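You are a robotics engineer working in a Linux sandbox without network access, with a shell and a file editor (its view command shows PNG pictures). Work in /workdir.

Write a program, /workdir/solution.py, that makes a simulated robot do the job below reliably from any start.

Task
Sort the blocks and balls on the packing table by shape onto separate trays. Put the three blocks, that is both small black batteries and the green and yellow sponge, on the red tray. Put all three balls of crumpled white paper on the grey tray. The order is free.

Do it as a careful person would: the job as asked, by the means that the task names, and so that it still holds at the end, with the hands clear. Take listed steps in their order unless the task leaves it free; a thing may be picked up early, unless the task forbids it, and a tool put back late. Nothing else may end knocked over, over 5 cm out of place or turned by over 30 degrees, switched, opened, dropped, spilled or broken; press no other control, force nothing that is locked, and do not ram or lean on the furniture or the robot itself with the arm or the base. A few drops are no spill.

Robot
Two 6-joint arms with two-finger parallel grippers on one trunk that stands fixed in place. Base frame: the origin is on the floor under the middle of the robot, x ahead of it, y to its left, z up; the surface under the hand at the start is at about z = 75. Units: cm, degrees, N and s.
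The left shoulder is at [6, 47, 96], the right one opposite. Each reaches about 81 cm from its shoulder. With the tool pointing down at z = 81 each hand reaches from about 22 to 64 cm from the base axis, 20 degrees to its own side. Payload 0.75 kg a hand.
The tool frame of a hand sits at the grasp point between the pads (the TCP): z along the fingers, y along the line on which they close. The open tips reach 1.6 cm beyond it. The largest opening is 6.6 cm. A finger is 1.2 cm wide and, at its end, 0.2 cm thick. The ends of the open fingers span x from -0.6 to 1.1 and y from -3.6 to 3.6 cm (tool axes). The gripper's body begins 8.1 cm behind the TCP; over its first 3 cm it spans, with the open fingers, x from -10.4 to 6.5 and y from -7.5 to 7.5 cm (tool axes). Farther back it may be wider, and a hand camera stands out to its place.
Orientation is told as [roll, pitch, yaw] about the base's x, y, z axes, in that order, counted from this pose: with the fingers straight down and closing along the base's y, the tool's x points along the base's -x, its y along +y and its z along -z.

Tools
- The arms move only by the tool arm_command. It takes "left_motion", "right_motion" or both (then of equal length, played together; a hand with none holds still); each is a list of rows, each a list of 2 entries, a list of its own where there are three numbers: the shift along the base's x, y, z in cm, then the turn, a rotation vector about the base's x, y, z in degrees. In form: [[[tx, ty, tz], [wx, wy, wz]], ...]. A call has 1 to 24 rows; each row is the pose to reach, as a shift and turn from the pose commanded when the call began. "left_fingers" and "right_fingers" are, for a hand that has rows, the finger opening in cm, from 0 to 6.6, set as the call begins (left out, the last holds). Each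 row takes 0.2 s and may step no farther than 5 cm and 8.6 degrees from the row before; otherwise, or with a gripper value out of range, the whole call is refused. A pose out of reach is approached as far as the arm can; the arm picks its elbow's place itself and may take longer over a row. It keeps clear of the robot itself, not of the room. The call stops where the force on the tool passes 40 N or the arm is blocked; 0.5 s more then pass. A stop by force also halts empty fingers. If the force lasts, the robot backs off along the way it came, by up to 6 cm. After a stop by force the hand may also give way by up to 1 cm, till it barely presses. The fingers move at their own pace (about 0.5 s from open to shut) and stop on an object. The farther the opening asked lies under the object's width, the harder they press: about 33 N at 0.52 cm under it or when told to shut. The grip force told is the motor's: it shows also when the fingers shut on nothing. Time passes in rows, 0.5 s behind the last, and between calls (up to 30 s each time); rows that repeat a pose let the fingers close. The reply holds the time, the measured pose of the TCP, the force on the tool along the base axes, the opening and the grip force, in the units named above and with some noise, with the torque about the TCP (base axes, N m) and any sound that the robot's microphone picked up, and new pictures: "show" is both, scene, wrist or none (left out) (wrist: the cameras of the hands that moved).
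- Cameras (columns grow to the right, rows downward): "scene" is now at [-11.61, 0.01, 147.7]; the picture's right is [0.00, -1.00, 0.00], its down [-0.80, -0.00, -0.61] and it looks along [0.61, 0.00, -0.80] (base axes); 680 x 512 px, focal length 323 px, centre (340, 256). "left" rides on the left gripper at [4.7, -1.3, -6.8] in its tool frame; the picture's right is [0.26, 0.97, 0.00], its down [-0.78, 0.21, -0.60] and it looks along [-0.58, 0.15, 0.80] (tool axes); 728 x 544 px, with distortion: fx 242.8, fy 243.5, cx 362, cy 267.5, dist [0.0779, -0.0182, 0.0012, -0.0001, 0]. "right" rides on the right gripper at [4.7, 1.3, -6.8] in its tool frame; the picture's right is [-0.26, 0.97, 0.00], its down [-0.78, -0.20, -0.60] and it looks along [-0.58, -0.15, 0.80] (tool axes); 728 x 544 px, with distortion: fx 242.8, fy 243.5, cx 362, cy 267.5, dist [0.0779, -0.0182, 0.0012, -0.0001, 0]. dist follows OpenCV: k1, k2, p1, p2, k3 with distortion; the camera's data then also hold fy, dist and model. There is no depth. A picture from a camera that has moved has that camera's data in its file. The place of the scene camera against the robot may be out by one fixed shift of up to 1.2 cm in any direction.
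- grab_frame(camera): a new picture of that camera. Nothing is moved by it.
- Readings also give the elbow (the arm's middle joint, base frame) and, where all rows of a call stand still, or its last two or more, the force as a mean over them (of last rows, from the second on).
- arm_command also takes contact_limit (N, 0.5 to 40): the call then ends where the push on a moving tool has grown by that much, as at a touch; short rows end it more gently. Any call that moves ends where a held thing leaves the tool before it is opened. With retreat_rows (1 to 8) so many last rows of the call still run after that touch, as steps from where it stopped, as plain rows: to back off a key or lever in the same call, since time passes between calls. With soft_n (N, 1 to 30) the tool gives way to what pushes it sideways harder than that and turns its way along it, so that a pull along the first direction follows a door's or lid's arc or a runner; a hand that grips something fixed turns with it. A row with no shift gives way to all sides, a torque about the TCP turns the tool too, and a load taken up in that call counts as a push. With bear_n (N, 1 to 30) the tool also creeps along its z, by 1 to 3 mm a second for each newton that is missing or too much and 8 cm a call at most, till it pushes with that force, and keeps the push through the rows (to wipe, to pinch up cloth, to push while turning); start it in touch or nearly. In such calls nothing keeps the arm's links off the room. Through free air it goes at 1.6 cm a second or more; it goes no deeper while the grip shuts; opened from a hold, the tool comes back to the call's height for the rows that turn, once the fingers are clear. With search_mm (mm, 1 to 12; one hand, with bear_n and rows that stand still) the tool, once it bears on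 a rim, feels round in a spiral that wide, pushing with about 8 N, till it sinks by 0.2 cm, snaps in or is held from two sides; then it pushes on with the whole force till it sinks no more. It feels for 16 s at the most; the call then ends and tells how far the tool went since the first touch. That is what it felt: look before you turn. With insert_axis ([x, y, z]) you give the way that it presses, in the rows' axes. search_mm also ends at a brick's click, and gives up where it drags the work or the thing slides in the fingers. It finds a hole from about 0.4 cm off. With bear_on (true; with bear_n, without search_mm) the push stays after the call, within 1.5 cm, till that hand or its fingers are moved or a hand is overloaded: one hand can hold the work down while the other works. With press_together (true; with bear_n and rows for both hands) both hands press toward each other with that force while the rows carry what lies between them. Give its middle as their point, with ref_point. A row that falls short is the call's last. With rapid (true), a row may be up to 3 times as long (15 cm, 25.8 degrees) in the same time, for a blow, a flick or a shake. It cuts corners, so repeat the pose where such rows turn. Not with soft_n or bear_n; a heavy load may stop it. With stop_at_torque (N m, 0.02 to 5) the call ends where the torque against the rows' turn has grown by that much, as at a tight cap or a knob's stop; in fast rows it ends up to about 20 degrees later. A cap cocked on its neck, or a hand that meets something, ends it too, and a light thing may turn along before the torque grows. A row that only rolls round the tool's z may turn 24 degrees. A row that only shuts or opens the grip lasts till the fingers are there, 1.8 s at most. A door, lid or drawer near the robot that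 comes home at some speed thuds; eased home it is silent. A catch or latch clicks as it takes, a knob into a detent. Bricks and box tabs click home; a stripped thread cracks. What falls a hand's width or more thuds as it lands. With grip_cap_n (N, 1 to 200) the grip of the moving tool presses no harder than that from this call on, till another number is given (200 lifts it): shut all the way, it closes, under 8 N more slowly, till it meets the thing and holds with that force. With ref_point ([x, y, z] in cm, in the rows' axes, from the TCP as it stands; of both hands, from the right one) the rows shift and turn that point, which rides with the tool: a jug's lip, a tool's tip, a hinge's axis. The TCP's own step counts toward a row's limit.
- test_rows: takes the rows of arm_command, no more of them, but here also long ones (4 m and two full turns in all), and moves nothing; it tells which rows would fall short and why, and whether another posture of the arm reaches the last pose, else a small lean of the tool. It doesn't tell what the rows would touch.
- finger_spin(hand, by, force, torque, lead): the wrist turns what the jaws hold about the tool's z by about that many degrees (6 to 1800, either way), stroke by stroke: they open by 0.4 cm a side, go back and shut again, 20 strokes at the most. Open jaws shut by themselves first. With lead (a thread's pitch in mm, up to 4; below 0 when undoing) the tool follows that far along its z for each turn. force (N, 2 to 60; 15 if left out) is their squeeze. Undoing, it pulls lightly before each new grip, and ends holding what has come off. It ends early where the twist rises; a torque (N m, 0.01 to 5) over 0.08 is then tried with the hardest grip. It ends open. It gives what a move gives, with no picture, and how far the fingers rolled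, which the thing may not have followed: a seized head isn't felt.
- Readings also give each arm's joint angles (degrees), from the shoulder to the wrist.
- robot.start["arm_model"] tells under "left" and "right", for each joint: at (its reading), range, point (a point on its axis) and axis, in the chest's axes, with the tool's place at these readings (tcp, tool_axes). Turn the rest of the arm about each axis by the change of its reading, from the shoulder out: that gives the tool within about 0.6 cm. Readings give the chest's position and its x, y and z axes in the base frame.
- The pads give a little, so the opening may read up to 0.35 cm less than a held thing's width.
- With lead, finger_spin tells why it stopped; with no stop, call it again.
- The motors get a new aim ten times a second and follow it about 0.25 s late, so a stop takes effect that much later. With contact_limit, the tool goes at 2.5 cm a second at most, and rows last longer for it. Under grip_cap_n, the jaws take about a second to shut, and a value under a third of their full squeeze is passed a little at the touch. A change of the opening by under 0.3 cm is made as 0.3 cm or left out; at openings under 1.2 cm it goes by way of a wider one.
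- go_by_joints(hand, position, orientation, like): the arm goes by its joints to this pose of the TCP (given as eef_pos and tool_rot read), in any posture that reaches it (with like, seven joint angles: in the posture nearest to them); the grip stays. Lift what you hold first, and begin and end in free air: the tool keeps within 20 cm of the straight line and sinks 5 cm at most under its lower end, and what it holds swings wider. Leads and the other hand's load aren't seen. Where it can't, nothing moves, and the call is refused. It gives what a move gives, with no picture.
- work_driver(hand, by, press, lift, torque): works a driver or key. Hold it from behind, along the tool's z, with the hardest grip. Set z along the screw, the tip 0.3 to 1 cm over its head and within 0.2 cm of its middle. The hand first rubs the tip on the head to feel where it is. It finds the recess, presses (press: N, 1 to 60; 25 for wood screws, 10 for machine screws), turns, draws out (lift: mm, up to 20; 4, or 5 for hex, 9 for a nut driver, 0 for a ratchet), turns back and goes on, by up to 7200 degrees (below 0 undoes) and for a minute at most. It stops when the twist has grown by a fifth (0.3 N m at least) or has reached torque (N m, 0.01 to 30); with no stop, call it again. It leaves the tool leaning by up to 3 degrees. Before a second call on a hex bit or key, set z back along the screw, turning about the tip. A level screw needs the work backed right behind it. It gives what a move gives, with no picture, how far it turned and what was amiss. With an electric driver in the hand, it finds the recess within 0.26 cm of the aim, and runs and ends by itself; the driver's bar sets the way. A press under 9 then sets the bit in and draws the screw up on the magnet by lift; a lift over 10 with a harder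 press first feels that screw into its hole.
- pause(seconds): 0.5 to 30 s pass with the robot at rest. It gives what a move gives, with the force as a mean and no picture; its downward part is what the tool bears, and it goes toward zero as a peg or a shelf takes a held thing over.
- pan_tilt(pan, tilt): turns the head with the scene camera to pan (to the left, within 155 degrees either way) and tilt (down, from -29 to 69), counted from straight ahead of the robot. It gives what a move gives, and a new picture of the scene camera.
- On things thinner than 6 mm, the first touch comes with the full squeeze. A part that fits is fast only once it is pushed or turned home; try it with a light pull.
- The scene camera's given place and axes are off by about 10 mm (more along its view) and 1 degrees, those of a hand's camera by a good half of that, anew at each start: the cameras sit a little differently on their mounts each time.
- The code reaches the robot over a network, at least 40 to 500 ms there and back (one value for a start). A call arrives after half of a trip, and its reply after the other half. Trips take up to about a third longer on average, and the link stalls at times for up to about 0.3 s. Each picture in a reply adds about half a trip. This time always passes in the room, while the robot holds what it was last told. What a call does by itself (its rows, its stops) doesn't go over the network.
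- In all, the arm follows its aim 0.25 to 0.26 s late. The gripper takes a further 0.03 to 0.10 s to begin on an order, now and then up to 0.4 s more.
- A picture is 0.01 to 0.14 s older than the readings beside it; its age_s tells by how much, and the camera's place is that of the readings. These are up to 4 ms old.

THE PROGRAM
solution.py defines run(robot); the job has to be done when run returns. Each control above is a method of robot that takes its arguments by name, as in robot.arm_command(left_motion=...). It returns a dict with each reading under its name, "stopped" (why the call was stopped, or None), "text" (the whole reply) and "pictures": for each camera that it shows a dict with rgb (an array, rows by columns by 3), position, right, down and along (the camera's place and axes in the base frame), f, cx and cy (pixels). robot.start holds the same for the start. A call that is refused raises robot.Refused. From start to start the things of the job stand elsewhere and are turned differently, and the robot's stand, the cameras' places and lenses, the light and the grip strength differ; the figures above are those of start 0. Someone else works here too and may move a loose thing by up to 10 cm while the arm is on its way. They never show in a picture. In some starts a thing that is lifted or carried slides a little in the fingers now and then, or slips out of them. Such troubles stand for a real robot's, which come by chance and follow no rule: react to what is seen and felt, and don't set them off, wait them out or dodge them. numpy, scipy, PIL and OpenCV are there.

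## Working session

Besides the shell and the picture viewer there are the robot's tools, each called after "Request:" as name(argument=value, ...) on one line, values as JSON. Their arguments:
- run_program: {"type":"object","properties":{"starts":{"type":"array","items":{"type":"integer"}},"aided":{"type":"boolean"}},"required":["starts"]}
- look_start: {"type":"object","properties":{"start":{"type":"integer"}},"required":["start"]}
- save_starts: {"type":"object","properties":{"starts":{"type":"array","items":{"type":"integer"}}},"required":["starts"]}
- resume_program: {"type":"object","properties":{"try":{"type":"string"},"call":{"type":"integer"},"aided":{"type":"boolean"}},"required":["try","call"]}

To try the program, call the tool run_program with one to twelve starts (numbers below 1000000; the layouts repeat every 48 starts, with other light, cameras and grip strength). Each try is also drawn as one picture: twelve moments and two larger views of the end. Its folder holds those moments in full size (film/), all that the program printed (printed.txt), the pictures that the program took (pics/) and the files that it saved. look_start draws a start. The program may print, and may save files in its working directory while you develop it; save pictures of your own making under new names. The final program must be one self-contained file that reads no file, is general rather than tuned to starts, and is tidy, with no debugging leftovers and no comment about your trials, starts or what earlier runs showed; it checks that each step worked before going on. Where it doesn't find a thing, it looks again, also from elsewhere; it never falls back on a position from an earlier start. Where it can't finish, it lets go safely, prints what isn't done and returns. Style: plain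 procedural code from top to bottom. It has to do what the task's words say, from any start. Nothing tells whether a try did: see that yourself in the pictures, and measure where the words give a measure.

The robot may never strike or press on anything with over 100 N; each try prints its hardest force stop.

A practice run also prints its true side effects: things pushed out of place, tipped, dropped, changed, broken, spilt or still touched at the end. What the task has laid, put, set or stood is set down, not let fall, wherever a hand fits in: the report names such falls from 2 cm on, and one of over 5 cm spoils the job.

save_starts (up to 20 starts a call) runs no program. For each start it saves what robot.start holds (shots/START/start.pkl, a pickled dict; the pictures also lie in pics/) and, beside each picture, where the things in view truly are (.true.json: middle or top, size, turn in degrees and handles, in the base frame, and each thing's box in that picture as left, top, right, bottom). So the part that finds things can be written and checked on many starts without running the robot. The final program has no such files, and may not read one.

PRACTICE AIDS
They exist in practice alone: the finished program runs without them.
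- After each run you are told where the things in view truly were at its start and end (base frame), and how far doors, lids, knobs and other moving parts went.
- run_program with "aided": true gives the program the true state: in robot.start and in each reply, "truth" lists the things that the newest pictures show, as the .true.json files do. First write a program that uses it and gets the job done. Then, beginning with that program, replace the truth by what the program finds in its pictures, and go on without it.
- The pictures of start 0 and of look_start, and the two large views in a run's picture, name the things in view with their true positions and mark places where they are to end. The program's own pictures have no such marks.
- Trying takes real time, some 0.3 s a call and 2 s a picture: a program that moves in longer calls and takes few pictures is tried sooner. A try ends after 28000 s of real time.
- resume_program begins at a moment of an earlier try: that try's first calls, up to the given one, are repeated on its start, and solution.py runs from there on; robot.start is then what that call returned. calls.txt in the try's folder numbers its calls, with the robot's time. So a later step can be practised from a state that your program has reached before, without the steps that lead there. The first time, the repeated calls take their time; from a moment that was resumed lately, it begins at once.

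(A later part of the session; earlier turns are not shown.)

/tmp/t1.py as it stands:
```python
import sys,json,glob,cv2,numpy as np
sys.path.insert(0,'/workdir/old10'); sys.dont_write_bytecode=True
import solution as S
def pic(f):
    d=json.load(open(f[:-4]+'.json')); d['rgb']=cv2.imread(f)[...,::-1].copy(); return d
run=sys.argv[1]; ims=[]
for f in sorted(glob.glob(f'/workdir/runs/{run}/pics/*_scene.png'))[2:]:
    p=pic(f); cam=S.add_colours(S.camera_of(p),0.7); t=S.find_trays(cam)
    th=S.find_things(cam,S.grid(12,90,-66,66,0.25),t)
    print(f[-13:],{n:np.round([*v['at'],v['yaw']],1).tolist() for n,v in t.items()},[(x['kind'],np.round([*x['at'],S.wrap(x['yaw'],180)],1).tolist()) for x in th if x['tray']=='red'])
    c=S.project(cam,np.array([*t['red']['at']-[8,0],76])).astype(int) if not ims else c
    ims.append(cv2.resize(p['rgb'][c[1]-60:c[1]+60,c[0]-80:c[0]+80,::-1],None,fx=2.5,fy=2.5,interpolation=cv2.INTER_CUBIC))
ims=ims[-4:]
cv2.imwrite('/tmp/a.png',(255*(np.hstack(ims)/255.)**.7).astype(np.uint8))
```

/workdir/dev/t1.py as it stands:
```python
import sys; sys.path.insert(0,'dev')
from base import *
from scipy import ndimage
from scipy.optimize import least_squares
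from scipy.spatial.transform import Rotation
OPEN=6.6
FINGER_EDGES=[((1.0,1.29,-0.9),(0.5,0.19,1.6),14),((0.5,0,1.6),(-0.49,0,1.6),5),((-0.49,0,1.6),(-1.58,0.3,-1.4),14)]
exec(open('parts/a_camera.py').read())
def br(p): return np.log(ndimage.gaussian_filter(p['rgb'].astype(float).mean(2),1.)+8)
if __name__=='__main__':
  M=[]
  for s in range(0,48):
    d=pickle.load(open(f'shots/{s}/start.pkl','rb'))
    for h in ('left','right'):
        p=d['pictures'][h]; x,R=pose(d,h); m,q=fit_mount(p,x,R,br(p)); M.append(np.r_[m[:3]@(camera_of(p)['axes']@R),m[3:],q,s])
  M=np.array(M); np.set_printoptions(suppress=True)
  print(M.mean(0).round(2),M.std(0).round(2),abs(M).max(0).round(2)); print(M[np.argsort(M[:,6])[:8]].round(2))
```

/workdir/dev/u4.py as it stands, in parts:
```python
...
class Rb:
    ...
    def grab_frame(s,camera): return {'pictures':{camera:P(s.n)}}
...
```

Request:
run_program(starts=[1046,1047,1048,1049,1050,1051,1052,1053,1054,1055,1056,1057], aided=false)

```text
start 1046: the program ran to its end; ended at 474 s after 394 calls; force stops 0; side effects: none; picture: runs/055_start1046/film.png
truly, at the start (base frame, cm): printer battery middle [37.6, -14.9, 76.5], turned -28.0 degrees; red tray top [70.1, -13.2, 75.3], turned -86.0 degrees; printer battery middle [28.6, 0.2, 76.5], turned 99.0 degrees; sponge middle [27.9, -31.4, 76.6]; crumpled wrapper middle [44.9, 18.5, 77.0], turned -80.0 degrees; grey tray top [63.0, 11.5, 75.4], turned -90.0 degrees; paper ball middle [42.0, 4.2, 77.2], turned 134.0 degrees; paper ball middle [34.9, 26.0, 77.2], turned -106.0 degrees; mailer box left flap middle [65.7, -25.4, 80.8], turned to 180.1 degrees (shut 0.0, open 180.0); long wrapped lamp middle [65.6, -32.3, 77.4], turned -89.0 degrees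; short wrapped lamp middle [64.3, -37.3, 77.4], turned -88.0 degrees; red tray middle [70.1, -13.2, 77.5], turned -86.0 degrees; mailer box middle [65.9, -39.2, 78.0], turned -88.0 degrees; long wrapped lamp middle [66.1, -41.5, 77.4], turned -88.0 degrees; green pass sticker middle [55.0, 25.1, 75.1], turned -90.0 degrees; long wrapped lamp middle [66.8, -46.2, 77.4], turned -88.0 degrees
truly, at the end (base frame, cm): printer battery middle [60.5, -8.3, 76.9], turned -70.0 degrees; red tray top [70.1, -13.2, 75.3], turned -86.0 degrees; printer battery middle [59.5, -16.2, 76.9], turned 94.0 degrees; sponge middle [69.2, -13.4, 77.0]; crumpled wrapper middle [68.2, 15.1, 77.4], turned -10.0 degrees; grey tray top [63.0, 11.5, 75.4], turned -90.0 degrees; paper ball middle [58.4, 7.7, 77.7], turned 129.0 degrees; paper ball middle [57.0, 15.4, 77.7], turned -126.0 degrees; mailer box right flap middle [66.7, -52.4, 82.6], turned to 152.0 degrees (shut 0.0, open 180.0); parcel scale middle [64.5, 46.5, 75.9], turned -90.0 degrees; long wrapped lamp middle [66.8, -46.2, 77.4], turned -88.0 degrees; short wrapped lamp middle [64.3, -37.3, 77.4], turned -88.0 degrees; long wrapped lamp middle [66.1, -41.5, 77.4], turned -88.0 degrees; mailer box middle [65.9, -39.2, 78.0], turned -88.0 degrees
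truly, parts that move: mailer box left flap turns from 0 (shut) to 180 (open) degrees: 180.1 at the start, 180.1 to 180.1 on the way, 180.1 at the end; mailer box right flap turns from 0 (shut) to 180 (open) degrees: 152 at the start, 152 to 152 on the way, 152 at the end; parcel scale tare button slides from 0 (shut) to 2 (open) mm: -0 at the start, -0 to -0 on the way, -0 at the end; mailer box lid turns from 0 (shut) to 180 (open) degrees: 180.4 at the start, 180.4 to 180.4 on the way, 180.4 at the end
Done: the blocks are on the red tray, the balls on the grey tray.

start 1047: the program ran to its end; ended at 535 s after 362 calls; force stops 0; side effects: none; picture: runs/055_start1047/film.png
truly, at the start (base frame, cm): printer battery middle [42.7, -16.2, 76.5], turned -54.0 degrees; red tray top [65.0, -10.0, 75.3], turned -90.0 degrees; printer battery middle [32.3, 10.6, 76.5], turned -57.0 degrees; sponge middle [28.1, -27.0, 76.6]; crumpled wrapper middle [40.3, 20.2, 77.0], turned 164.0 degrees; grey tray top [63.0, 11.5, 75.4], turned -90.0 degrees; paper ball middle [38.3, -5.3, 77.2], turned 140.0 degrees; paper ball middle [42.6, 31.9, 77.2], turned -16.0 degrees; green pass sticker middle [55.0, 25.1, 75.1], turned -90.0 degrees; green pass sticker middle [60.0, 25.5, 75.1], turned -80.0 degrees; sticker sheet middle [60.0, 25.5, 75.0], turned -86.0 degrees; grey tray middle [63.0, 11.5, 76.5], turned -90.0 degrees; mailer box left flap middle [65.7, -25.4, 80.8], turned to 180.1 degrees (shut 0.0, open 180.0); red tray middle [65.0, -10.0, 77.5], turned -90.0 degrees; green pass sticker middle [65.0, 25.8, 75.1], turned -70.0 degrees
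truly, at the end (base frame, cm): printer battery middle [53.8, -15.5, 76.9], turned -85.0 degrees; red tray top [65.0, -10.0, 75.3], turned -90.0 degrees; printer battery middle [55.3, -7.0, 76.9], turned -73.0 degrees; sponge middle [63.9, -11.8, 77.0]; crumpled wrapper middle [57.5, 8.2, 77.4], turned 146.0 degrees; grey tray top [62.9, 11.6, 75.4], turned -90.0 degrees; paper ball middle [65.4, 14.7, 77.7], turned 166.0 degrees; paper ball middle [56.5, 16.3, 77.7], turned -40.0 degrees; mailer box right flap middle [66.7, -52.4, 82.6], turned to 152.0 degrees (shut 0.0, open 180.0); parcel scale middle [64.5, 46.5, 75.9], turned -90.0 degrees; long wrapped lamp middle [66.8, -46.2, 77.4], turned -88.0 degrees; short wrapped lamp middle [64.3, -37.3, 77.4], turned -88.0 degrees; long wrapped lamp middle [66.1, -41.5, 77.4], turned -88.0 degrees; mailer box middle [65.9, -39.2, 78.0], turned -88.0 degrees
truly, parts that move: mailer box left flap turns from 0 (shut) to 180 (open) degrees: 180.1 at the start, 180.1 to 180.1 on the way, 180.1 at the end; mailer box right flap turns from 0 (shut) to 180 (open) degrees: 152 at the start, 152 to 152 on the way, 152 at the end; parcel scale tare button slides from 0 (shut) to 2 (open) mm: -0 at the start, -0 to -0 on the way, -0 at the end; mailer box lid turns from 0 (shut) to 180 (open) degrees: 180.4 at the start, 180.4 to 180.4 on the way, 180.4 at the end
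Done: the blocks are on the red tray, the balls on the grey tray.

start 1048: the program ran to its end; ended at 384 s after 263 calls; force stops 0; side effects: none; picture: runs/055_start1048/film.png
truly, at the start (base frame, cm): printer battery middle [29.8, -22.6, 76.5], turned 165.0 degrees; red tray top [55.1, -12.5, 75.3], turned 85.0 degrees; printer battery middle [22.9, 15.1, 76.5], turned 170.0 degrees; sponge middle [26.8, -39.3, 76.6]; crumpled wrapper middle [33.0, 19.1, 77.0], turned -108.0 degrees; grey tray top [53.0, 11.5, 75.4], turned -90.0 degrees; paper ball middle [30.9, 6.6, 77.2], turned -30.0 degrees; paper ball middle [28.0, 31.0, 77.2], turned -118.0 degrees; green pass sticker middle [45.0, 25.1, 75.1], turned -90.0 degrees; green pass sticker middle [50.0, 25.5, 75.1], turned -80.0 degrees; sticker sheet middle [50.0, 25.5, 75.0], turned -86.0 degrees; parcel scale tare button middle [43.8, 39.0, 76.9], slid to -0.0 (shut 0.0, open 0.2); green pass sticker middle [55.0, 25.8, 75.1], turned -70.0 degrees; red tray middle [55.1, -12.5, 77.5], turned 85.0 degrees; mailer box left flap middle [55.7, -25.4, 80.8], turned to 180.1 degrees (shut 0.0, open 180.0); grey tray middle [53.0, 11.5, 76.5], turned -90.0 degrees
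truly, at the end (base frame, cm): printer battery middle [44.3, -16.7, 76.9], turned 87.0 degrees; red tray top [55.1, -12.5, 75.3], turned 85.0 degrees; printer battery middle [45.4, -8.0, 76.9], turned 145.0 degrees; sponge middle [53.2, -11.9, 77.0]; crumpled wrapper middle [48.6, 8.0, 77.4], turned 0.0 degrees; grey tray top [53.0, 11.5, 75.4], turned -90.0 degrees; paper ball middle [54.9, 15.3, 77.7], turned -19.0 degrees; paper ball middle [47.2, 15.2, 77.7], turned -160.0 degrees; mailer box right flap middle [56.7, -52.4, 82.6], turned to 152.0 degrees (shut 0.0, open 180.0); long wrapped lamp middle [56.8, -46.2, 77.4], turned -88.0 degrees; long wrapped lamp middle [56.1, -41.5, 77.4], turned -88.0 degrees; short wrapped lamp middle [54.3, -37.3, 77.4], turned -88.0 degrees; parcel scale middle [54.5, 46.5, 75.9], turned -90.0 degrees; mailer box middle [55.9, -39.2, 78.0], turned -88.0 degrees; long wrapped lamp middle [55.6, -32.3, 77.4], turned -89.0 degrees; blue bin middle [59.9, -73.2, 81.5], turned -96.0 degrees
truly, parts that move: parcel scale tare button slides from 0 (shut) to 2 (open) mm: -0 at the start, -0 to -0 on the way, -0 at the end; mailer box left flap turns from 0 (shut) to 180 (open) degrees: 180.1 at the start, 180.1 to 180.1 on the way, 180.1 at the end; mailer box right flap turns from 0 (shut) to 180 (open) degrees: 152 at the start, 152 to 152 on the way, 152 at the end
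Done: the blocks are on the red tray, the balls on the grey tray.

start 1049: the program ran to its end; ended at 417 s after 239 calls; force stops 0; side effects: paper ball was dropped, not set down; paper ball was let fall 8 cm into its place; picture: runs/055_start1049/film.png
truly, at the start (base frame, cm): printer battery middle [36.8, -12.7, 76.5], turned -137.0 degrees; red tray top [60.0, -15.0, 75.3], turned -90.0 degrees; printer battery middle [23.9, 1.6, 76.5], turned 165.0 degrees; sponge middle [36.1, -40.6, 76.6]; crumpled wrapper middle [35.2, 12.9, 77.0], turned -91.0 degrees; grey tray top [58.0, 6.5, 75.4], turned -90.0 degrees; paper ball middle [27.3, -12.2, 77.2], turned 62.0 degrees; paper ball middle [39.1, 29.5, 77.2], turned -88.0 degrees; green pass sticker middle [50.0, 20.1, 75.1], turned -90.0 degrees; green pass sticker middle [55.0, 20.5, 75.1], turned -80.0 degrees; sticker sheet middle [55.0, 20.5, 75.0], turned -86.0 degrees; grey tray middle [58.0, 6.5, 76.5], turned -90.0 degrees; green pass sticker middle [60.0, 20.8, 75.1], turned -70.0 degrees; mailer box left flap middle [60.7, -30.4, 80.8], turned to 180.1 degrees (shut 0.0, open 180.0); parcel scale middle [59.5, 41.5, 75.9], turned -90.0 degrees; red tray middle [60.0, -15.0, 77.5], turned -90.0 degrees
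truly, at the end (base frame, cm): printer battery middle [49.3, -10.5, 76.9], turned 89.0 degrees; red tray top [59.8, -15.1, 75.3], turned -90.0 degrees; printer battery middle [49.5, -17.6, 76.9], turned 177.0 degrees; sponge middle [58.4, -17.8, 77.0]; crumpled wrapper middle [54.3, 3.5, 77.4], turned -11.0 degrees; grey tray top [58.0, 6.5, 75.4], turned -90.0 degrees; paper ball middle [67.5, 0.9, 77.8], turned -115.0 degrees; paper ball middle [52.7, 10.8, 77.7], turned -142.0 degrees; mailer box right flap middle [61.7, -57.4, 82.6], turned to 152.0 degrees (shut 0.0, open 180.0); short wrapped lamp middle [59.3, -42.3, 77.4], turned -88.0 degrees; long wrapped lamp middle [61.1, -46.5, 77.4], turned -88.0 degrees; long wrapped lamp middle [61.8, -51.2, 77.4], turned -88.0 degrees; parcel scale middle [59.5, 41.5, 75.9], turned -90.0 degrees; mailer box middle [60.9, -44.2, 78.0], turned -88.0 degrees; long wrapped lamp middle [60.6, -37.3, 77.4], turned -89.0 degrees; mailer box left flap middle [60.7, -30.4, 80.8], turned to 180.1 degrees (shut 0.0, open 180.0)
truly, parts that move: mailer box left flap turns from 0 (shut) to 180 (open) degrees: 180.1 at the start, 180.1 to 180.1 on the way, 180.1 at the end; mailer box right flap turns from 0 (shut) to 180 (open) degrees: 152 at the start, 152 to 152 on the way, 152 at the end; parcel scale tare button slides from 0 (shut) to 2 (open) mm: -0 at the start, -0 to -0 on the way, -0 at the end; mailer box lid turns from 0 (shut) to 180 (open) degrees: 180.4 at the start, 180.4 to 180.4 on the way, 180.4 at the end
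Not done: the grey tray lacks 1 of its 3 things

start 1050: the program ran to its end; ended at 360 s after 239 calls; force stops 0; side effects: none; picture: runs/055_start1050/film.png
truly, at the start (base frame, cm): printer battery middle [24.8, -21.6, 76.5], turned 155.0 degrees; red tray top [56.1, -18.3, 75.3], turned -97.0 degrees; printer battery middle [26.6, 1.4, 76.5], turned 50.0 degrees; sponge middle [29.9, -45.3, 76.6]; crumpled wrapper middle [28.2, 23.1, 77.0], turned -101.0 degrees; grey tray top [58.0, 6.5, 75.4], turned -90.0 degrees; paper ball middle [26.7, -7.1, 77.2], turned 13.0 degrees; paper ball middle [36.8, 29.2, 77.2], turned -158.0 degrees; green pass sticker middle [50.0, 20.1, 75.1], turned -90.0 degrees; grey tray middle [58.0, 6.5, 76.5], turned -90.0 degrees; mailer box left flap middle [60.7, -30.4, 80.8], turned to 180.1 degrees (shut 0.0, open 180.0); green pass sticker middle [55.0, 20.5, 75.1], turned -80.0 degrees; sticker sheet middle [55.0, 20.5, 75.0], turned -86.0 degrees; red tray middle [56.1, -18.3, 77.5], turned -97.0 degrees; parcel scale tare button middle [48.8, 34.0, 76.9], slid to -0.0 (shut 0.0, open 0.2); green pass sticker middle [60.0, 20.8, 75.1], turned -70.0 degrees
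truly, at the end (base frame, cm): printer battery middle [45.5, -21.3, 76.9], turned 174.0 degrees; red tray top [56.1, -18.3, 75.3], turned -97.0 degrees; printer battery middle [48.8, -12.4, 76.9], turned -79.0 degrees; sponge middle [55.4, -19.0, 77.0]; crumpled wrapper middle [54.5, 3.4, 77.4], turned -17.0 degrees; grey tray top [57.9, 6.7, 75.4], turned -89.0 degrees; paper ball middle [61.2, 10.4, 77.7], turned 83.0 degrees; paper ball middle [53.4, 11.7, 77.7], turned 150.0 degrees; mailer box right flap middle [61.7, -57.4, 82.6], turned to 152.0 degrees (shut 0.0, open 180.0); parcel scale tare button middle [48.8, 34.0, 76.9], slid to -0.0 (shut 0.0, open 0.2); short wrapped lamp middle [59.3, -42.3, 77.4], turned -88.0 degrees; long wrapped lamp middle [61.1, -46.5, 77.4], turned -88.0 degrees; long wrapped lamp middle [61.8, -51.2, 77.4], turned -88.0 degrees; mailer box middle [60.9, -44.2, 78.0], turned -88.0 degrees; long wrapped lamp middle [60.6, -37.3, 77.4], turned -89.0 degrees; parcel scale middle [59.5, 41.5, 75.9], turned -90.0 degrees
truly, parts that move: mailer box left flap turns from 0 (shut) to 180 (open) degrees: 180.1 at the start, 180.1 to 180.1 on the way, 180.1 at the end; parcel scale tare button slides from 0 (shut) to 2 (open) mm: -0 at the start, -0 to -0 on the way, -0 at the end; mailer box right flap turns from 0 (shut) to 180 (open) degrees: 152 at the start, 152 to 152 on the way, 152 at the end
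Done: the blocks are on the red tray, the balls on the grey tray.

start 1051: the program ran to its end; ended at 423 s after 283 calls; force stops 0; side effects: none; picture: runs/055_start1051/film.png
truly, at the start (base frame, cm): printer battery middle [23.6, -20.9, 76.5], turned 136.0 degrees; red tray top [60.0, -10.0, 75.3], turned -90.0 degrees; printer battery middle [35.9, 5.9, 76.5], turned -78.0 degrees; sponge middle [37.7, -36.3, 76.6]; crumpled wrapper middle [29.0, 16.5, 77.0], turned -64.0 degrees; grey tray top [58.0, 11.5, 75.4], turned -90.0 degrees; paper ball middle [31.6, -5.9, 77.2], turned 98.0 degrees; paper ball middle [39.5, 27.6, 77.2], turned -17.0 degrees; green pass sticker middle [50.0, 25.1, 75.1], turned -90.0 degrees; grey tray middle [58.0, 11.5, 76.5], turned -90.0 degrees; red tray middle [60.0, -10.0, 77.5], turned -90.0 degrees; mailer box left flap middle [60.7, -25.4, 80.8], turned to 180.1 degrees (shut 0.0, open 180.0); green pass sticker middle [55.0, 25.5, 75.1], turned -80.0 degrees; sticker sheet middle [55.0, 25.5, 75.0], turned -86.0 degrees
truly, at the end (base frame, cm): printer battery middle [49.5, -15.1, 76.9], turned -176.0 degrees; red tray top [60.0, -10.0, 75.3], turned -90.0 degrees; printer battery middle [51.3, -5.5, 76.9], turned -56.0 degrees; sponge middle [59.0, -12.2, 77.0]; crumpled wrapper middle [53.2, 8.6, 77.4], turned -2.0 degrees; grey tray top [57.7, 11.7, 75.4], turned -90.0 degrees; paper ball middle [59.9, 14.6, 77.7], turned 134.0 degrees; paper ball middle [52.1, 15.6, 77.7], turned -57.0 degrees; mailer box right flap middle [61.7, -52.4, 82.6], turned to 152.0 degrees (shut 0.0, open 180.0); parcel scale middle [59.5, 46.5, 75.9], turned -90.0 degrees; long wrapped lamp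 middle [61.8, -46.2, 77.4], turned -88.0 degrees; long wrapped lamp middle [61.1, -41.5, 77.4], turned -88.0 degrees; short wrapped lamp middle [59.3, -37.3, 77.4], turned -88.0 degrees; mailer box middle [60.9, -39.2, 78.0], turned -88.0 degrees; green pass sticker middle [50.0, 25.1, 75.1], turned -90.0 degrees; long wrapped lamp middle [60.6, -32.3, 77.4], turned -89.0 degrees
truly, parts that move: mailer box left flap turns from 0 (shut) to 180 (open) degrees: 180.1 at the start, 180.1 to 180.1 on the way, 180.1 at the end; mailer box right flap turns from 0 (shut) to 180 (open) degrees: 152 at the start, 152 to 152 on the way, 152 at the end; mailer box lid turns from 0 (shut) to 180 (open) degrees: 180.4 at the start, 180.4 to 180.4 on the way, 180.4 at the end; parcel scale tare button slides from 0 (shut) to 2 (open) mm: -0 at the start, -0 to -0 on the way, -0 at the end
Done: the blocks are on the red tray, the balls on the grey tray.

start 1052: the program ran to its end; ended at 373 s after 237 calls; force stops 0; side effects: none; picture: runs/055_start1052/film.png
truly, at the start (base frame, cm): printer battery middle [26.8, -17.8, 76.5], turned 47.0 degrees; red tray top [66.3, -12.7, 75.3], turned 91.0 degrees; printer battery middle [43.2, 0.1, 76.5], turned -149.0 degrees; sponge middle [39.6, -38.4, 76.6]; crumpled wrapper middle [28.5, 22.1, 77.0], turned 98.0 degrees; grey tray top [63.0, 11.5, 75.4], turned -90.0 degrees; paper ball middle [41.6, -9.0, 77.2], turned -40.0 degrees; paper ball middle [34.7, 33.4, 77.2], turned 25.0 degrees; green pass sticker middle [55.0, 25.1, 75.1], turned -90.0 degrees; mailer box left flap middle [65.7, -25.4, 80.8], turned to 180.1 degrees (shut 0.0, open 180.0); grey tray middle [63.0, 11.5, 76.5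], turned -90.0 degrees; green pass sticker middle [60.0, 25.5, 75.1], turned -80.0 degrees; sticker sheet middle [60.0, 25.5, 75.0], turned -86.0 degrees; red tray middle [66.3, -12.7, 77.5], turned 91.0 degrees; long wrapped lamp middle [65.6, -32.3, 77.4], turned -89.0 degrees; short wrapped lamp middle [64.3, -37.3, 77.4], turned -88.0 degrees
truly, at the end (base frame, cm): printer battery middle [54.7, -15.2, 76.9], turned 1.0 degrees; red tray top [66.3, -12.7, 75.3], turned 91.0 degrees; printer battery middle [55.8, -6.9, 76.9], turned 107.0 degrees; sponge middle [65.3, -12.4, 77.0]; crumpled wrapper middle [57.7, 6.4, 77.4], turned 158.0 degrees; grey tray top [63.0, 11.5, 75.4], turned -90.0 degrees; paper ball middle [62.7, 12.6, 77.7], turned 12.0 degrees; paper ball middle [56.7, 15.6, 77.7], turned 22.0 degrees; parcel scale tare button middle [53.8, 39.0, 76.9], slid to -0.0 (shut 0.0, open 0.2); mailer box right flap middle [66.7, -52.4, 82.6], turned to 152.0 degrees (shut 0.0, open 180.0); parcel scale middle [64.5, 46.5, 75.9], turned -90.0 degrees; long wrapped lamp middle [66.8, -46.2, 77.4], turned -88.0 degrees; short wrapped lamp middle [64.3, -37.3, 77.4], turned -88.0 degrees; long wrapped lamp middle [66.1, -41.5, 77.4], turned -88.0 degrees; mailer box middle [65.9, -39.2, 78.0], turned -88.0 degrees
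truly, parts that move: mailer box left flap turns from 0 (shut) to 180 (open) degrees: 180.1 at the start, 180.1 to 180.1 on the way, 180.1 at the end; mailer box right flap turns from 0 (shut) to 180 (open) degrees: 152 at the start, 152 to 152 on the way, 152 at the end; parcel scale tare button slides from 0 (shut) to 2 (open) mm: -0 at the start, -0 to -0 on the way, -0 at the end; mailer box lid turns from 0 (shut) to 180 (open) degrees: 180.4 at the start, 180.4 to 180.4 on the way, 180.4 at the end
Done: the blocks are on the red tray, the balls on the grey tray.

start 1053: the program ran to its end; ended at 522 s after 308 calls; force stops 0; side effects: none; picture: runs/055_start1053/film.png
truly, at the start (base frame, cm): printer battery middle [37.2, 2.6, 76.5], turned 90.0 degrees; red tray top [62.0, -9.5, 75.3], turned -86.0 degrees; printer battery middle [37.5, 14.6, 76.5], turned 47.0 degrees; sponge middle [36.7, -34.9, 76.6]; crumpled wrapper middle [23.6, 18.6, 77.0], turned 142.0 degrees; grey tray top [58.0, 16.5, 75.4], turned -90.0 degrees; paper ball middle [29.2, 2.4, 77.2], turned 171.0 degrees; paper ball middle [38.0, 28.0, 77.2], turned -30.0 degrees; green pass sticker middle [50.0, 30.1, 75.1], turned -90.0 degrees; mailer box left flap middle [60.7, -20.4, 80.8], turned to 180.1 degrees (shut 0.0, open 180.0); green pass sticker middle [55.0, 30.5, 75.1], turned -80.0 degrees; sticker sheet middle [55.0, 30.5, 75.0], turned -86.0 degrees; grey tray middle [58.0, 16.5, 76.5], turned -90.0 degrees; red tray middle [62.0, -9.5, 77.5], turned -86.0 degrees; parcel scale tare button middle [48.8, 44.0, 76.9], slid to -0.0 (shut 0.0, open 0.2); green pass sticker middle [60.0, 30.8, 75.1], turned -70.0 degrees
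truly, at the end (base frame, cm): printer battery middle [51.3, -4.6, 76.9], turned 109.0 degrees; red tray top [62.0, -9.5, 75.3], turned -86.0 degrees; printer battery middle [51.6, -12.2, 76.9], turned -71.0 degrees; sponge middle [60.5, -10.0, 77.0]; crumpled wrapper middle [54.6, 13.6, 77.4], turned 180.0 degrees; grey tray top [58.0, 16.5, 75.4], turned -90.0 degrees; paper ball middle [60.5, 20.6, 77.7], turned 144.0 degrees; paper ball middle [52.4, 20.4, 77.7], turned -48.0 degrees; mailer box right flap middle [61.7, -47.4, 82.6], turned to 152.0 degrees (shut 0.0, open 180.0); parcel scale middle [59.5, 51.5, 75.9], turned -90.0 degrees; long wrapped lamp middle [61.8, -41.2, 77.4], turned -88.0 degrees; green pass sticker middle [50.0, 30.1, 75.1], turned -90.0 degrees; long wrapped lamp middle [61.1, -36.5, 77.4], turned -88.0 degrees; short wrapped lamp middle [59.3, -32.3, 77.4], turned -88.0 degrees; mailer box middle [60.9, -34.2, 78.0], turned -88.0 degrees; blue bin middle [64.9, -68.2, 81.5], turned -96.0 degrees
truly, parts that move: mailer box left flap turns from 0 (shut) to 180 (open) degrees: 180.1 at the start, 180.1 to 180.1 on the way, 180.1 at the end; parcel scale tare button slides from 0 (shut) to 2 (open) mm: -0 at the start, -0 to -0 on the way, -0 at the end; mailer box right flap turns from 0 (shut) to 180 (open) degrees: 152 at the start, 152 to 152 on the way, 152 at the end; mailer box lid turns from 0 (shut) to 180 (open) degrees: 180.4 at the start, 180.4 to 180.4 on the way, 180.4 at the end
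Done: the blocks are on the red tray, the balls on the grey tray.

start 1054: the program ran to its end; ended at 370 s after 278 calls; force stops 0; side effects: none; picture: runs/055_start1054/film.png
truly, at the start (base frame, cm): printer battery middle [40.4, -23.9, 76.5], turned -6.0 degrees; red tray top [64.7, -11.3, 75.3], turned -90.0 degrees; printer battery middle [31.3, -1.0, 76.5], turned -59.0 degrees; sponge middle [28.3, -26.0, 76.6]; crumpled wrapper middle [38.6, 12.0, 77.0], turned 173.0 degrees; grey tray top [63.0, 11.5, 75.4], turned -90.0 degrees; paper ball middle [40.1, -2.3, 77.2], turned 112.0 degrees; paper ball middle [35.1, 22.8, 77.2], turned 137.0 degrees; green pass sticker middle [55.0, 25.1, 75.1], turned -90.0 degrees; grey tray middle [63.0, 11.5, 76.5], turned -90.0 degrees; green pass sticker middle [60.0, 25.5, 75.1], turned -80.0 degrees; sticker sheet middle [60.0, 25.5, 75.0], turned -86.0 degrees; parcel scale tare button middle [53.7, 39.1, 76.9], slid to -0.0 (shut 0.0, open 0.2); green pass sticker middle [65.0, 25.8, 75.1], turned -70.0 degrees; red tray middle [64.7, -11.3, 77.5], turned -90.0 degrees; mailer box left flap middle [65.7, -25.4, 80.8], turned to 180.1 degrees (shut 0.0, open 180.0)
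truly, at the end (base frame, cm): printer battery middle [53.3, -6.9, 76.9], turned -87.0 degrees; red tray top [64.3, -11.5, 75.3], turned -90.0 degrees; printer battery middle [52.5, -14.1, 76.9], turned 4.0 degrees; sponge middle [61.6, -12.7, 77.0]; crumpled wrapper middle [58.8, 6.9, 77.4], turned 159.0 degrees; grey tray top [63.0, 11.5, 75.4], turned -90.0 degrees; paper ball middle [65.0, 13.3, 77.7], turned 123.0 degrees; paper ball middle [57.5, 14.6, 77.7], turned 129.0 degrees; mailer box right flap middle [66.7, -52.4, 82.6], turned to 152.0 degrees (shut 0.0, open 180.0); parcel scale middle [64.5, 46.5, 75.9], turned -90.0 degrees; long wrapped lamp middle [66.8, -46.1, 77.4], turned -88.0 degrees; short wrapped lamp middle [64.3, -37.3, 77.4], turned -88.0 degrees; long wrapped lamp middle [66.1, -41.5, 77.4], turned -88.0 degrees; mailer box middle [66.0, -39.2, 78.0], turned -88.0 degrees
truly, parts that move: parcel scale tare button slides from 0 (shut) to 2 (open) mm: -0 at the start, -0 to -0 on the way, -0 at the end; mailer box left flap turns from 0 (shut) to 180 (open) degrees: 180.1 at the start, 180.1 to 180.1 on the way, 180.1 at the end; mailer box right flap turns from 0 (shut) to 180 (open) degrees: 152 at the start, 152 to 152 on the way, 152 at the end; mailer box lid turns from 0 (shut) to 180 (open) degrees: 180.4 at the start, 180.4 to 180.4 on the way, 180.4 at the end
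Done: the blocks are on the red tray, the balls on the grey tray.

start 1055: the program ran to its end; ended at 392 s after 264 calls; force stops 0; side effects: none; picture: runs/055_start1055/film.png
truly, at the start (base frame, cm): printer battery middle [30.7, -22.9, 76.5], turned -70.0 degrees; red tray top [65.0, -10.0, 75.3], turned -90.0 degrees; printer battery middle [29.5, 7.9, 76.5], turned 7.0 degrees; sponge middle [45.3, -29.7, 76.6]; crumpled wrapper middle [38.5, 17.2, 77.0], turned 171.0 degrees; grey tray top [63.0, 11.5, 75.4], turned -90.0 degrees; paper ball middle [43.0, 7.1, 77.2], turned -148.0 degrees; paper ball middle [35.2, 28.2, 77.2], turned -145.0 degrees; mailer box left flap middle [65.7, -25.4, 80.8], turned to 180.1 degrees (shut 0.0, open 180.0); green pass sticker middle [55.0, 25.1, 75.1], turned -90.0 degrees; red tray middle [65.0, -10.0, 77.5], turned -90.0 degrees; long wrapped lamp middle [65.6, -32.3, 77.4], turned -89.0 degrees; grey tray middle [63.0, 11.5, 76.5], turned -90.0 degrees; short wrapped lamp middle [64.3, -37.3, 77.4], turned -88.0 degrees; green pass sticker middle [60.0, 25.5, 75.1], turned -80.0 degrees; sticker sheet middle [60.0, 25.5, 75.0], turned -86.0 degrees
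truly, at the end (base frame, cm): printer battery middle [55.0, -15.2, 76.9], turned -90.0 degrees; red tray top [65.0, -10.0, 75.3], turned -90.0 degrees; printer battery middle [56.5, -7.1, 76.9], turned -62.0 degrees; sponge middle [64.2, -11.4, 77.0]; crumpled wrapper middle [58.3, 8.3, 77.4], turned 145.0 degrees; grey tray top [62.9, 11.5, 75.4], turned -90.0 degrees; paper ball middle [63.4, 15.8, 77.9], turned -148.0 degrees; paper ball middle [56.8, 15.9, 77.7], turned 173.0 degrees; parcel scale tare button middle [53.8, 39.0, 76.9], slid to -0.0 (shut 0.0, open 0.2); mailer box right flap middle [66.7, -52.4, 82.6], turned to 152.0 degrees (shut 0.0, open 180.0); parcel scale middle [64.5, 46.5, 75.9], turned -90.0 degrees; long wrapped lamp middle [66.8, -46.2, 77.4], turned -88.0 degrees; short wrapped lamp middle [64.3, -37.3, 77.4], turned -88.0 degrees; long wrapped lamp middle [66.1, -41.5, 77.4], turned -88.0 degrees; mailer box middle [65.9, -39.2, 78.0], turned -88.0 degrees
truly, parts that move: mailer box left flap turns from 0 (shut) to 180 (open) degrees: 180.1 at the start, 180.1 to 180.1 on the way, 180.1 at the end; mailer box right flap turns from 0 (shut) to 180 (open) degrees: 152 at the start, 152 to 152 on the way, 152 at the end; parcel scale tare button slides from 0 (shut) to 2 (open) mm: -0 at the start, -0 to -0 on the way, -0 at the end; mailer box lid turns from 0 (shut) to 180 (open) degrees: 180.4 at the start, 180.4 to 180.4 on the way, 180.4 at the end
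Done: the blocks are on the red tray, the balls on the grey tray.

start 1056: the program ran to its end; ended at 479 s after 345 calls; force stops 0; side effects: none; picture: runs/055_start1056/film.png
truly, at the start (base frame, cm): printer battery middle [31.6, -13.5, 76.5], turned -71.0 degrees; red tray top [65.0, 0.0, 75.3], turned -90.0 degrees; printer battery middle [42.1, 16.1, 76.5], turned -49.0 degrees; sponge middle [33.1, -26.0, 76.6]; crumpled wrapper middle [46.6, 39.0, 77.0], turned -11.0 degrees; grey tray top [63.0, 21.5, 75.4], turned -90.0 degrees; paper ball middle [29.2, 6.0, 77.2], turned -81.0 degrees; paper ball middle [30.6, 37.8, 77.2], turned 124.0 degrees; green pass sticker middle [55.0, 35.1, 75.1], turned -90.0 degrees; green pass sticker middle [60.0, 35.5, 75.1], turned -80.0 degrees; sticker sheet middle [60.0, 35.5, 75.0], turned -86.0 degrees; grey tray middle [63.0, 21.5, 76.5], turned -90.0 degrees; mailer box left flap middle [65.7, -15.4, 80.8], turned to 180.1 degrees (shut 0.0, open 180.0); green pass sticker middle [65.0, 35.8, 75.1], turned -70.0 degrees; red tray middle [65.0, 0.0, 77.5], turned -90.0 degrees; long wrapped lamp middle [65.6, -22.3, 77.4], turned -89.0 degrees
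truly, at the end (base frame, cm): printer battery middle [53.6, -5.1, 76.9], turned 90.0 degrees; red tray top [65.0, 0.0, 75.3], turned -90.0 degrees; printer battery middle [53.9, 4.1, 76.9], turned -176.0 degrees; sponge middle [62.5, 2.3, 77.0]; crumpled wrapper middle [58.2, 18.9, 77.4], turned -12.0 degrees; grey tray top [63.0, 21.6, 75.4], turned -90.0 degrees; paper ball middle [57.2, 25.8, 77.7], turned -100.0 degrees; paper ball middle [69.0, 26.2, 77.3], turned 100.0 degrees; green pass sticker middle [55.0, 35.1, 75.1], turned -90.0 degrees; mailer box right flap middle [66.7, -42.4, 82.6], turned to 152.0 degrees (shut 0.0, open 180.0); parcel scale middle [64.5, 56.5, 75.9], turned -90.0 degrees; green pass sticker middle [60.0, 35.5, 75.1], turned -80.0 degrees; sticker sheet middle [60.0, 35.5, 75.0], turned -86.0 degrees
truly, parts that move: mailer box left flap turns from 0 (shut) to 180 (open) degrees: 180.1 at the start, 180.1 to 180.1 on the way, 180.1 at the end; mailer box right flap turns from 0 (shut) to 180 (open) degrees: 152 at the start, 152 to 152 on the way, 152 at the end; parcel scale tare button slides from 0 (shut) to 2 (open) mm: -0 at the start, -0 to -0 on the way, -0 at the end
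Done: the blocks are on the red tray, the balls on the grey tray.

start 1057: the program ran to its end; ended at 397 s after 246 calls; force stops 0; side effects: none; picture: runs/055_start1057/film.png
truly, at the start (base frame, cm): printer battery middle [27.8, -20.8, 76.5], turned -69.0 degrees; red tray top [60.0, -15.0, 75.3], turned -90.0 degrees; printer battery middle [25.1, 1.6, 76.5], turned 150.0 degrees; sponge middle [26.3, -42.2, 76.6]; crumpled wrapper middle [29.7, 12.4, 77.0], turned -114.0 degrees; grey tray top [58.0, 6.5, 75.4], turned -90.0 degrees; paper ball middle [36.8, -8.7, 77.2], turned -130.0 degrees; paper ball middle [38.0, 33.8, 77.2], turned 129.0 degrees; green pass sticker middle [50.0, 20.1, 75.1], turned -90.0 degrees; grey tray middle [58.0, 6.5, 76.5], turned -90.0 degrees; green pass sticker middle [55.0, 20.5, 75.1], turned -80.0 degrees; sticker sheet middle [55.0, 20.5, 75.0], turned -86.0 degrees; red tray middle [60.0, -15.0, 77.5], turned -90.0 degrees; mailer box left flap middle [60.7, -30.4, 80.8], turned to 180.1 degrees (shut 0.0, open 180.0); green pass sticker middle [60.0, 20.8, 75.1], turned -70.0 degrees; long wrapped lamp middle [60.6, -37.3, 77.4], turned -89.0 degrees
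truly, at the end (base frame, cm): printer battery middle [49.6, -11.8, 76.9], turned -85.0 degrees; red tray top [60.0, -15.0, 75.3], turned -90.0 degrees; printer battery middle [62.3, -18.2, 76.9], turned 109.0 degrees; sponge middle [49.9, -19.6, 77.0]; crumpled wrapper middle [61.5, 9.9, 77.4], turned -29.0 degrees; grey tray top [58.0, 6.5, 75.4], turned -90.0 degrees; paper ball middle [52.4, 1.8, 77.7], turned -121.0 degrees; paper ball middle [52.5, 11.1, 77.7], turned 103.0 degrees; mailer box right flap middle [61.7, -57.4, 82.6], turned to 152.0 degrees (shut 0.0, open 180.0); short wrapped lamp middle [59.3, -42.3, 77.4], turned -88.0 degrees; long wrapped lamp middle [61.1, -46.5, 77.4], turned -88.0 degrees; long wrapped lamp middle [61.8, -51.2, 77.4], turned -88.0 degrees; mailer box middle [60.9, -44.2, 78.0], turned -88.0 degrees; parcel scale middle [59.5, 41.5, 75.9], turned -90.0 degrees; long wrapped lamp middle [60.6, -37.3, 77.4], turned -89.0 degrees; mailer box left flap middle [60.7, -30.4, 80.8], turned to 180.1 degrees (shut 0.0, open 180.0)
truly, parts that move: mailer box left flap turns from 0 (shut) to 180 (open) degrees: 180.1 at the start, 180.1 to 180.1 on the way, 180.1 at the end; mailer box right flap turns from 0 (shut) to 180 (open) degrees: 152 at the start, 152 to 152 on the way, 152 at the end; parcel scale tare button slides from 0 (shut) to 2 (open) mm: -0 at the start, -0 to -0 on the way, -0 at the end; mailer box lid turns from 0 (shut) to 180 (open) degrees: 180.4 at the start, 180.4 to 180.4 on the way, 180.4 at the end
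Done: the blocks are on the red tray, the balls on the grey tray.
```

```bash
cd /workdir; echo $(ls runs/055_start1049/pics/*.png | xargs -n1 basename | sed 's/.png//;s/_scene/S/;s/_left/L/;s/_right/R/' | tr '\n' ' '); sed -n '1,110p' runs/055_start1049/calls.txt | awk '{printf "%s:%.1f%s ", $1, $2-p, ($4=="grab_frame"?"G":""); p=$2} END{print ""}'; sed -i "s/if x\['tray'\]=='red'/if x['tray']==sys.argv[2]/; s/ims=ims\[-4:\]/ims=[ims[int(i)] for i in sys.argv[3:]]/; s/t\['red'\]\['at'\]-\[8,0\]/t[sys.argv[2]]['at']-[6,0]/" /tmp/t1.py; python3 /tmp/t1.py 055_start1049 grey 1 2 3 4
```

```text
000L 000R 000S 004S 005S 007L 010L 014R 017R 020S 025L 029L 060S 064R 066R 097S 101R 103R 133S 136R 139R 149R 152R 154R 157R 162R 164R 166R 175R 180R 185R 215S 219L 221L 251S 254L 256L 276S
1:2.8 2:2.4 3:1.5 4:0.5G 5:4.9 6:0.3G 7:2.5 8:0.3G 9:4.9 10:2.5 11:0.4G 12:2.3 13:0.4G 14:2.5 15:2.0 16:0.4G 17:12.0 18:1.5 19:1.2 20:0.3G 21:3.2 22:1.1 23:0.3G 24:2.5 25:1.4 26:1.5 27:1.4 28:1.4 29:3.3 30:2.0 31:1.3 32:3.3 33:2.4 34:1.5 35:1.4 36:1.5 37:1.4 38:1.5 39:1.4 40:1.4 41:1.7 42:2.5 43:1.6 44:1.1 45:1.8 46:3.1 47:0.4G 48:11.1 49:1.5 50:0.4G 51:3.3 52:0.4G 53:1.5 54:1.5 55:1.5 56:1.4 57:2.6 58:2.1 59:1.3 60:5.1 61:2.0 62:1.5 63:1.4 64:1.5 65:1.4 66:1.5 67:1.4 68:1.5 69:1.3 70:1.0 71:1.7 72:2.7 73:1.5 74:1.2 75:2.1 76:2.6 77:0.4G 78:8.7 79:1.7 80:0.4G 81:3.0 82:0.3G 83:1.8 84:1.5 85:1.5 86:1.4 87:1.1 88:2.7 89:2.0 90:1.3 91:2.7 92:2.0 93:1.5 94:1.4 95:1.5 96:1.6 97:1.4 98:1.5 99:1.5 100:1.4 101:1.3 102:1.7 103:2.7 104:1.4 105:1.1 106:2.7 107:2.5 108:0.4G 109:7.0 110:1.5 
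005_scene.png {'red': [62.9, -15.6, -0.0], 'grey': [61.4, 6.4, -1.4]} [('ball', [29.2, -12.6, -29.6]), ('ball', [41.7, 29.0, 27.6]), ('long ball', [37.6, 12.3, 85.8])]
020_scene.png {'red': [62.9, -15.6, 0.0], 'grey': [61.4, 6.4, -1.3]} [('ball', [29.2, -12.6, -21.1]), ('ball', [41.8, 29.0, 31.0]), ('long ball', [37.6, 12.3, 86.8])]
060_scene.png {'red': [62.9, -15.6, -0.0], 'grey': [61.3, 6.4, -1.3]} [('ball', [41.7, 29.0, 41.8]), ('ball', [29.1, -12.6, -24.8]), ('ball', [57.9, 2.2, -10.1])]
097_scene.png {'red': [62.8, -15.8, 0.0], 'grey': [61.4, 6.3, -1.2]} [('ball', [29.2, -12.6, -21.6]), ('ball', [41.8, 29.0, 30.7]), ('ball', [57.9, 2.2, -10.5])]
133_scene.png {'red': [62.8, -15.8, -0.0], 'grey': [61.3, 6.3, -0.8]} [('ball', [41.8, 29.0, 31.1]), ('ball', [29.1, -12.6, -21.1]), ('ball', [57.9, 2.2, -9.4])]
215_scene.png {'red': [62.8, -15.8, 0.1], 'grey': [61.3, 6.3, -0.9]} [('ball', [29.1, -12.6, -15.8]), ('ball', [41.8, 29.1, 31.0]), ('ball', [57.8, 2.2, -7.9])]
251_scene.png {'red': [62.8, -15.8, -0.0], 'grey': [61.3, 6.3, -1.3]} [('ball', [56.4, 9.9, 19.4]), ('ball', [29.1, -12.6, -15.9]), ('long ball', [58.1, 2.3, -4.8])]
276_scene.png {'red': [62.8, -15.8, -0.0], 'grey': [61.3, 6.3, -1.5]} [('ball', [72.3, 0.4, 30.0]), ('ball', [56.5, 9.9, 13.3]), ('long ball', [58.2, 2.3, -4.7])]
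```

View /tmp/a.png

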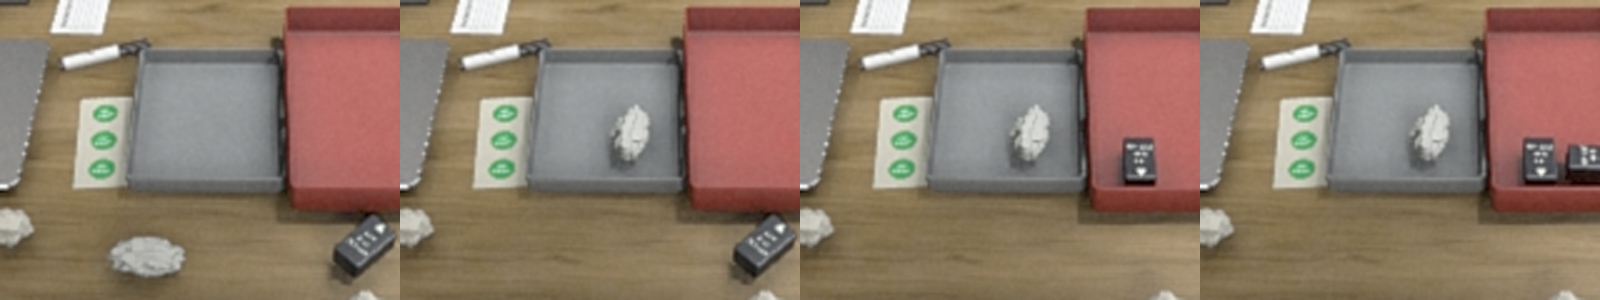

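```bash
cd /workdir && sed -n '212,240p' runs/055_start1049/calls.txt | awk '{printf "%s:%.1f%s ", $1, $2-p, ($4=="grab_frame"?"G":""); p=$2} END{print ""}'; python3 /tmp/t1.py 055_start1049 grey 6 7 >/dev/null; python3 - <<'E'
import cv2,numpy as np
a=cv2.imread('/tmp/a.png'); b=cv2.imread('/workdir/runs/055_start1049/pics/256_left.png'); b=cv2.resize(b,(400,300))
cv2.imwrite('/tmp/a.png',np.hstack([a,b]))
E
cat > dev/x12.py <<'E'


def run(robot):
    hand = "left"
    job = {"robot": robot, "reply": robot.start}
    print(robot.start["text"][:900])
    print([(x["name"], x.get("centre")) for x in robot.grab_frame(camera="scene").get("truth", []) + robot.grab_frame(camera=hand).get("truth", []) if x["name"] == "paper ball"])
E
```

```text
212:365.1 213:1.3 214:1.8 215:2.7 216:0.3G 217:7.0 218:1.4 219:0.4G 220:2.6 221:0.4G 222:1.4 223:1.5 224:1.4 225:1.5 226:1.5 227:1.3 228:3.3 229:2.0 230:1.4 231:2.9 232:4.2 233:1.5 234:2.1 235:1.2 236:1.1 237:2.3 238:2.7 239:0.3G 
```

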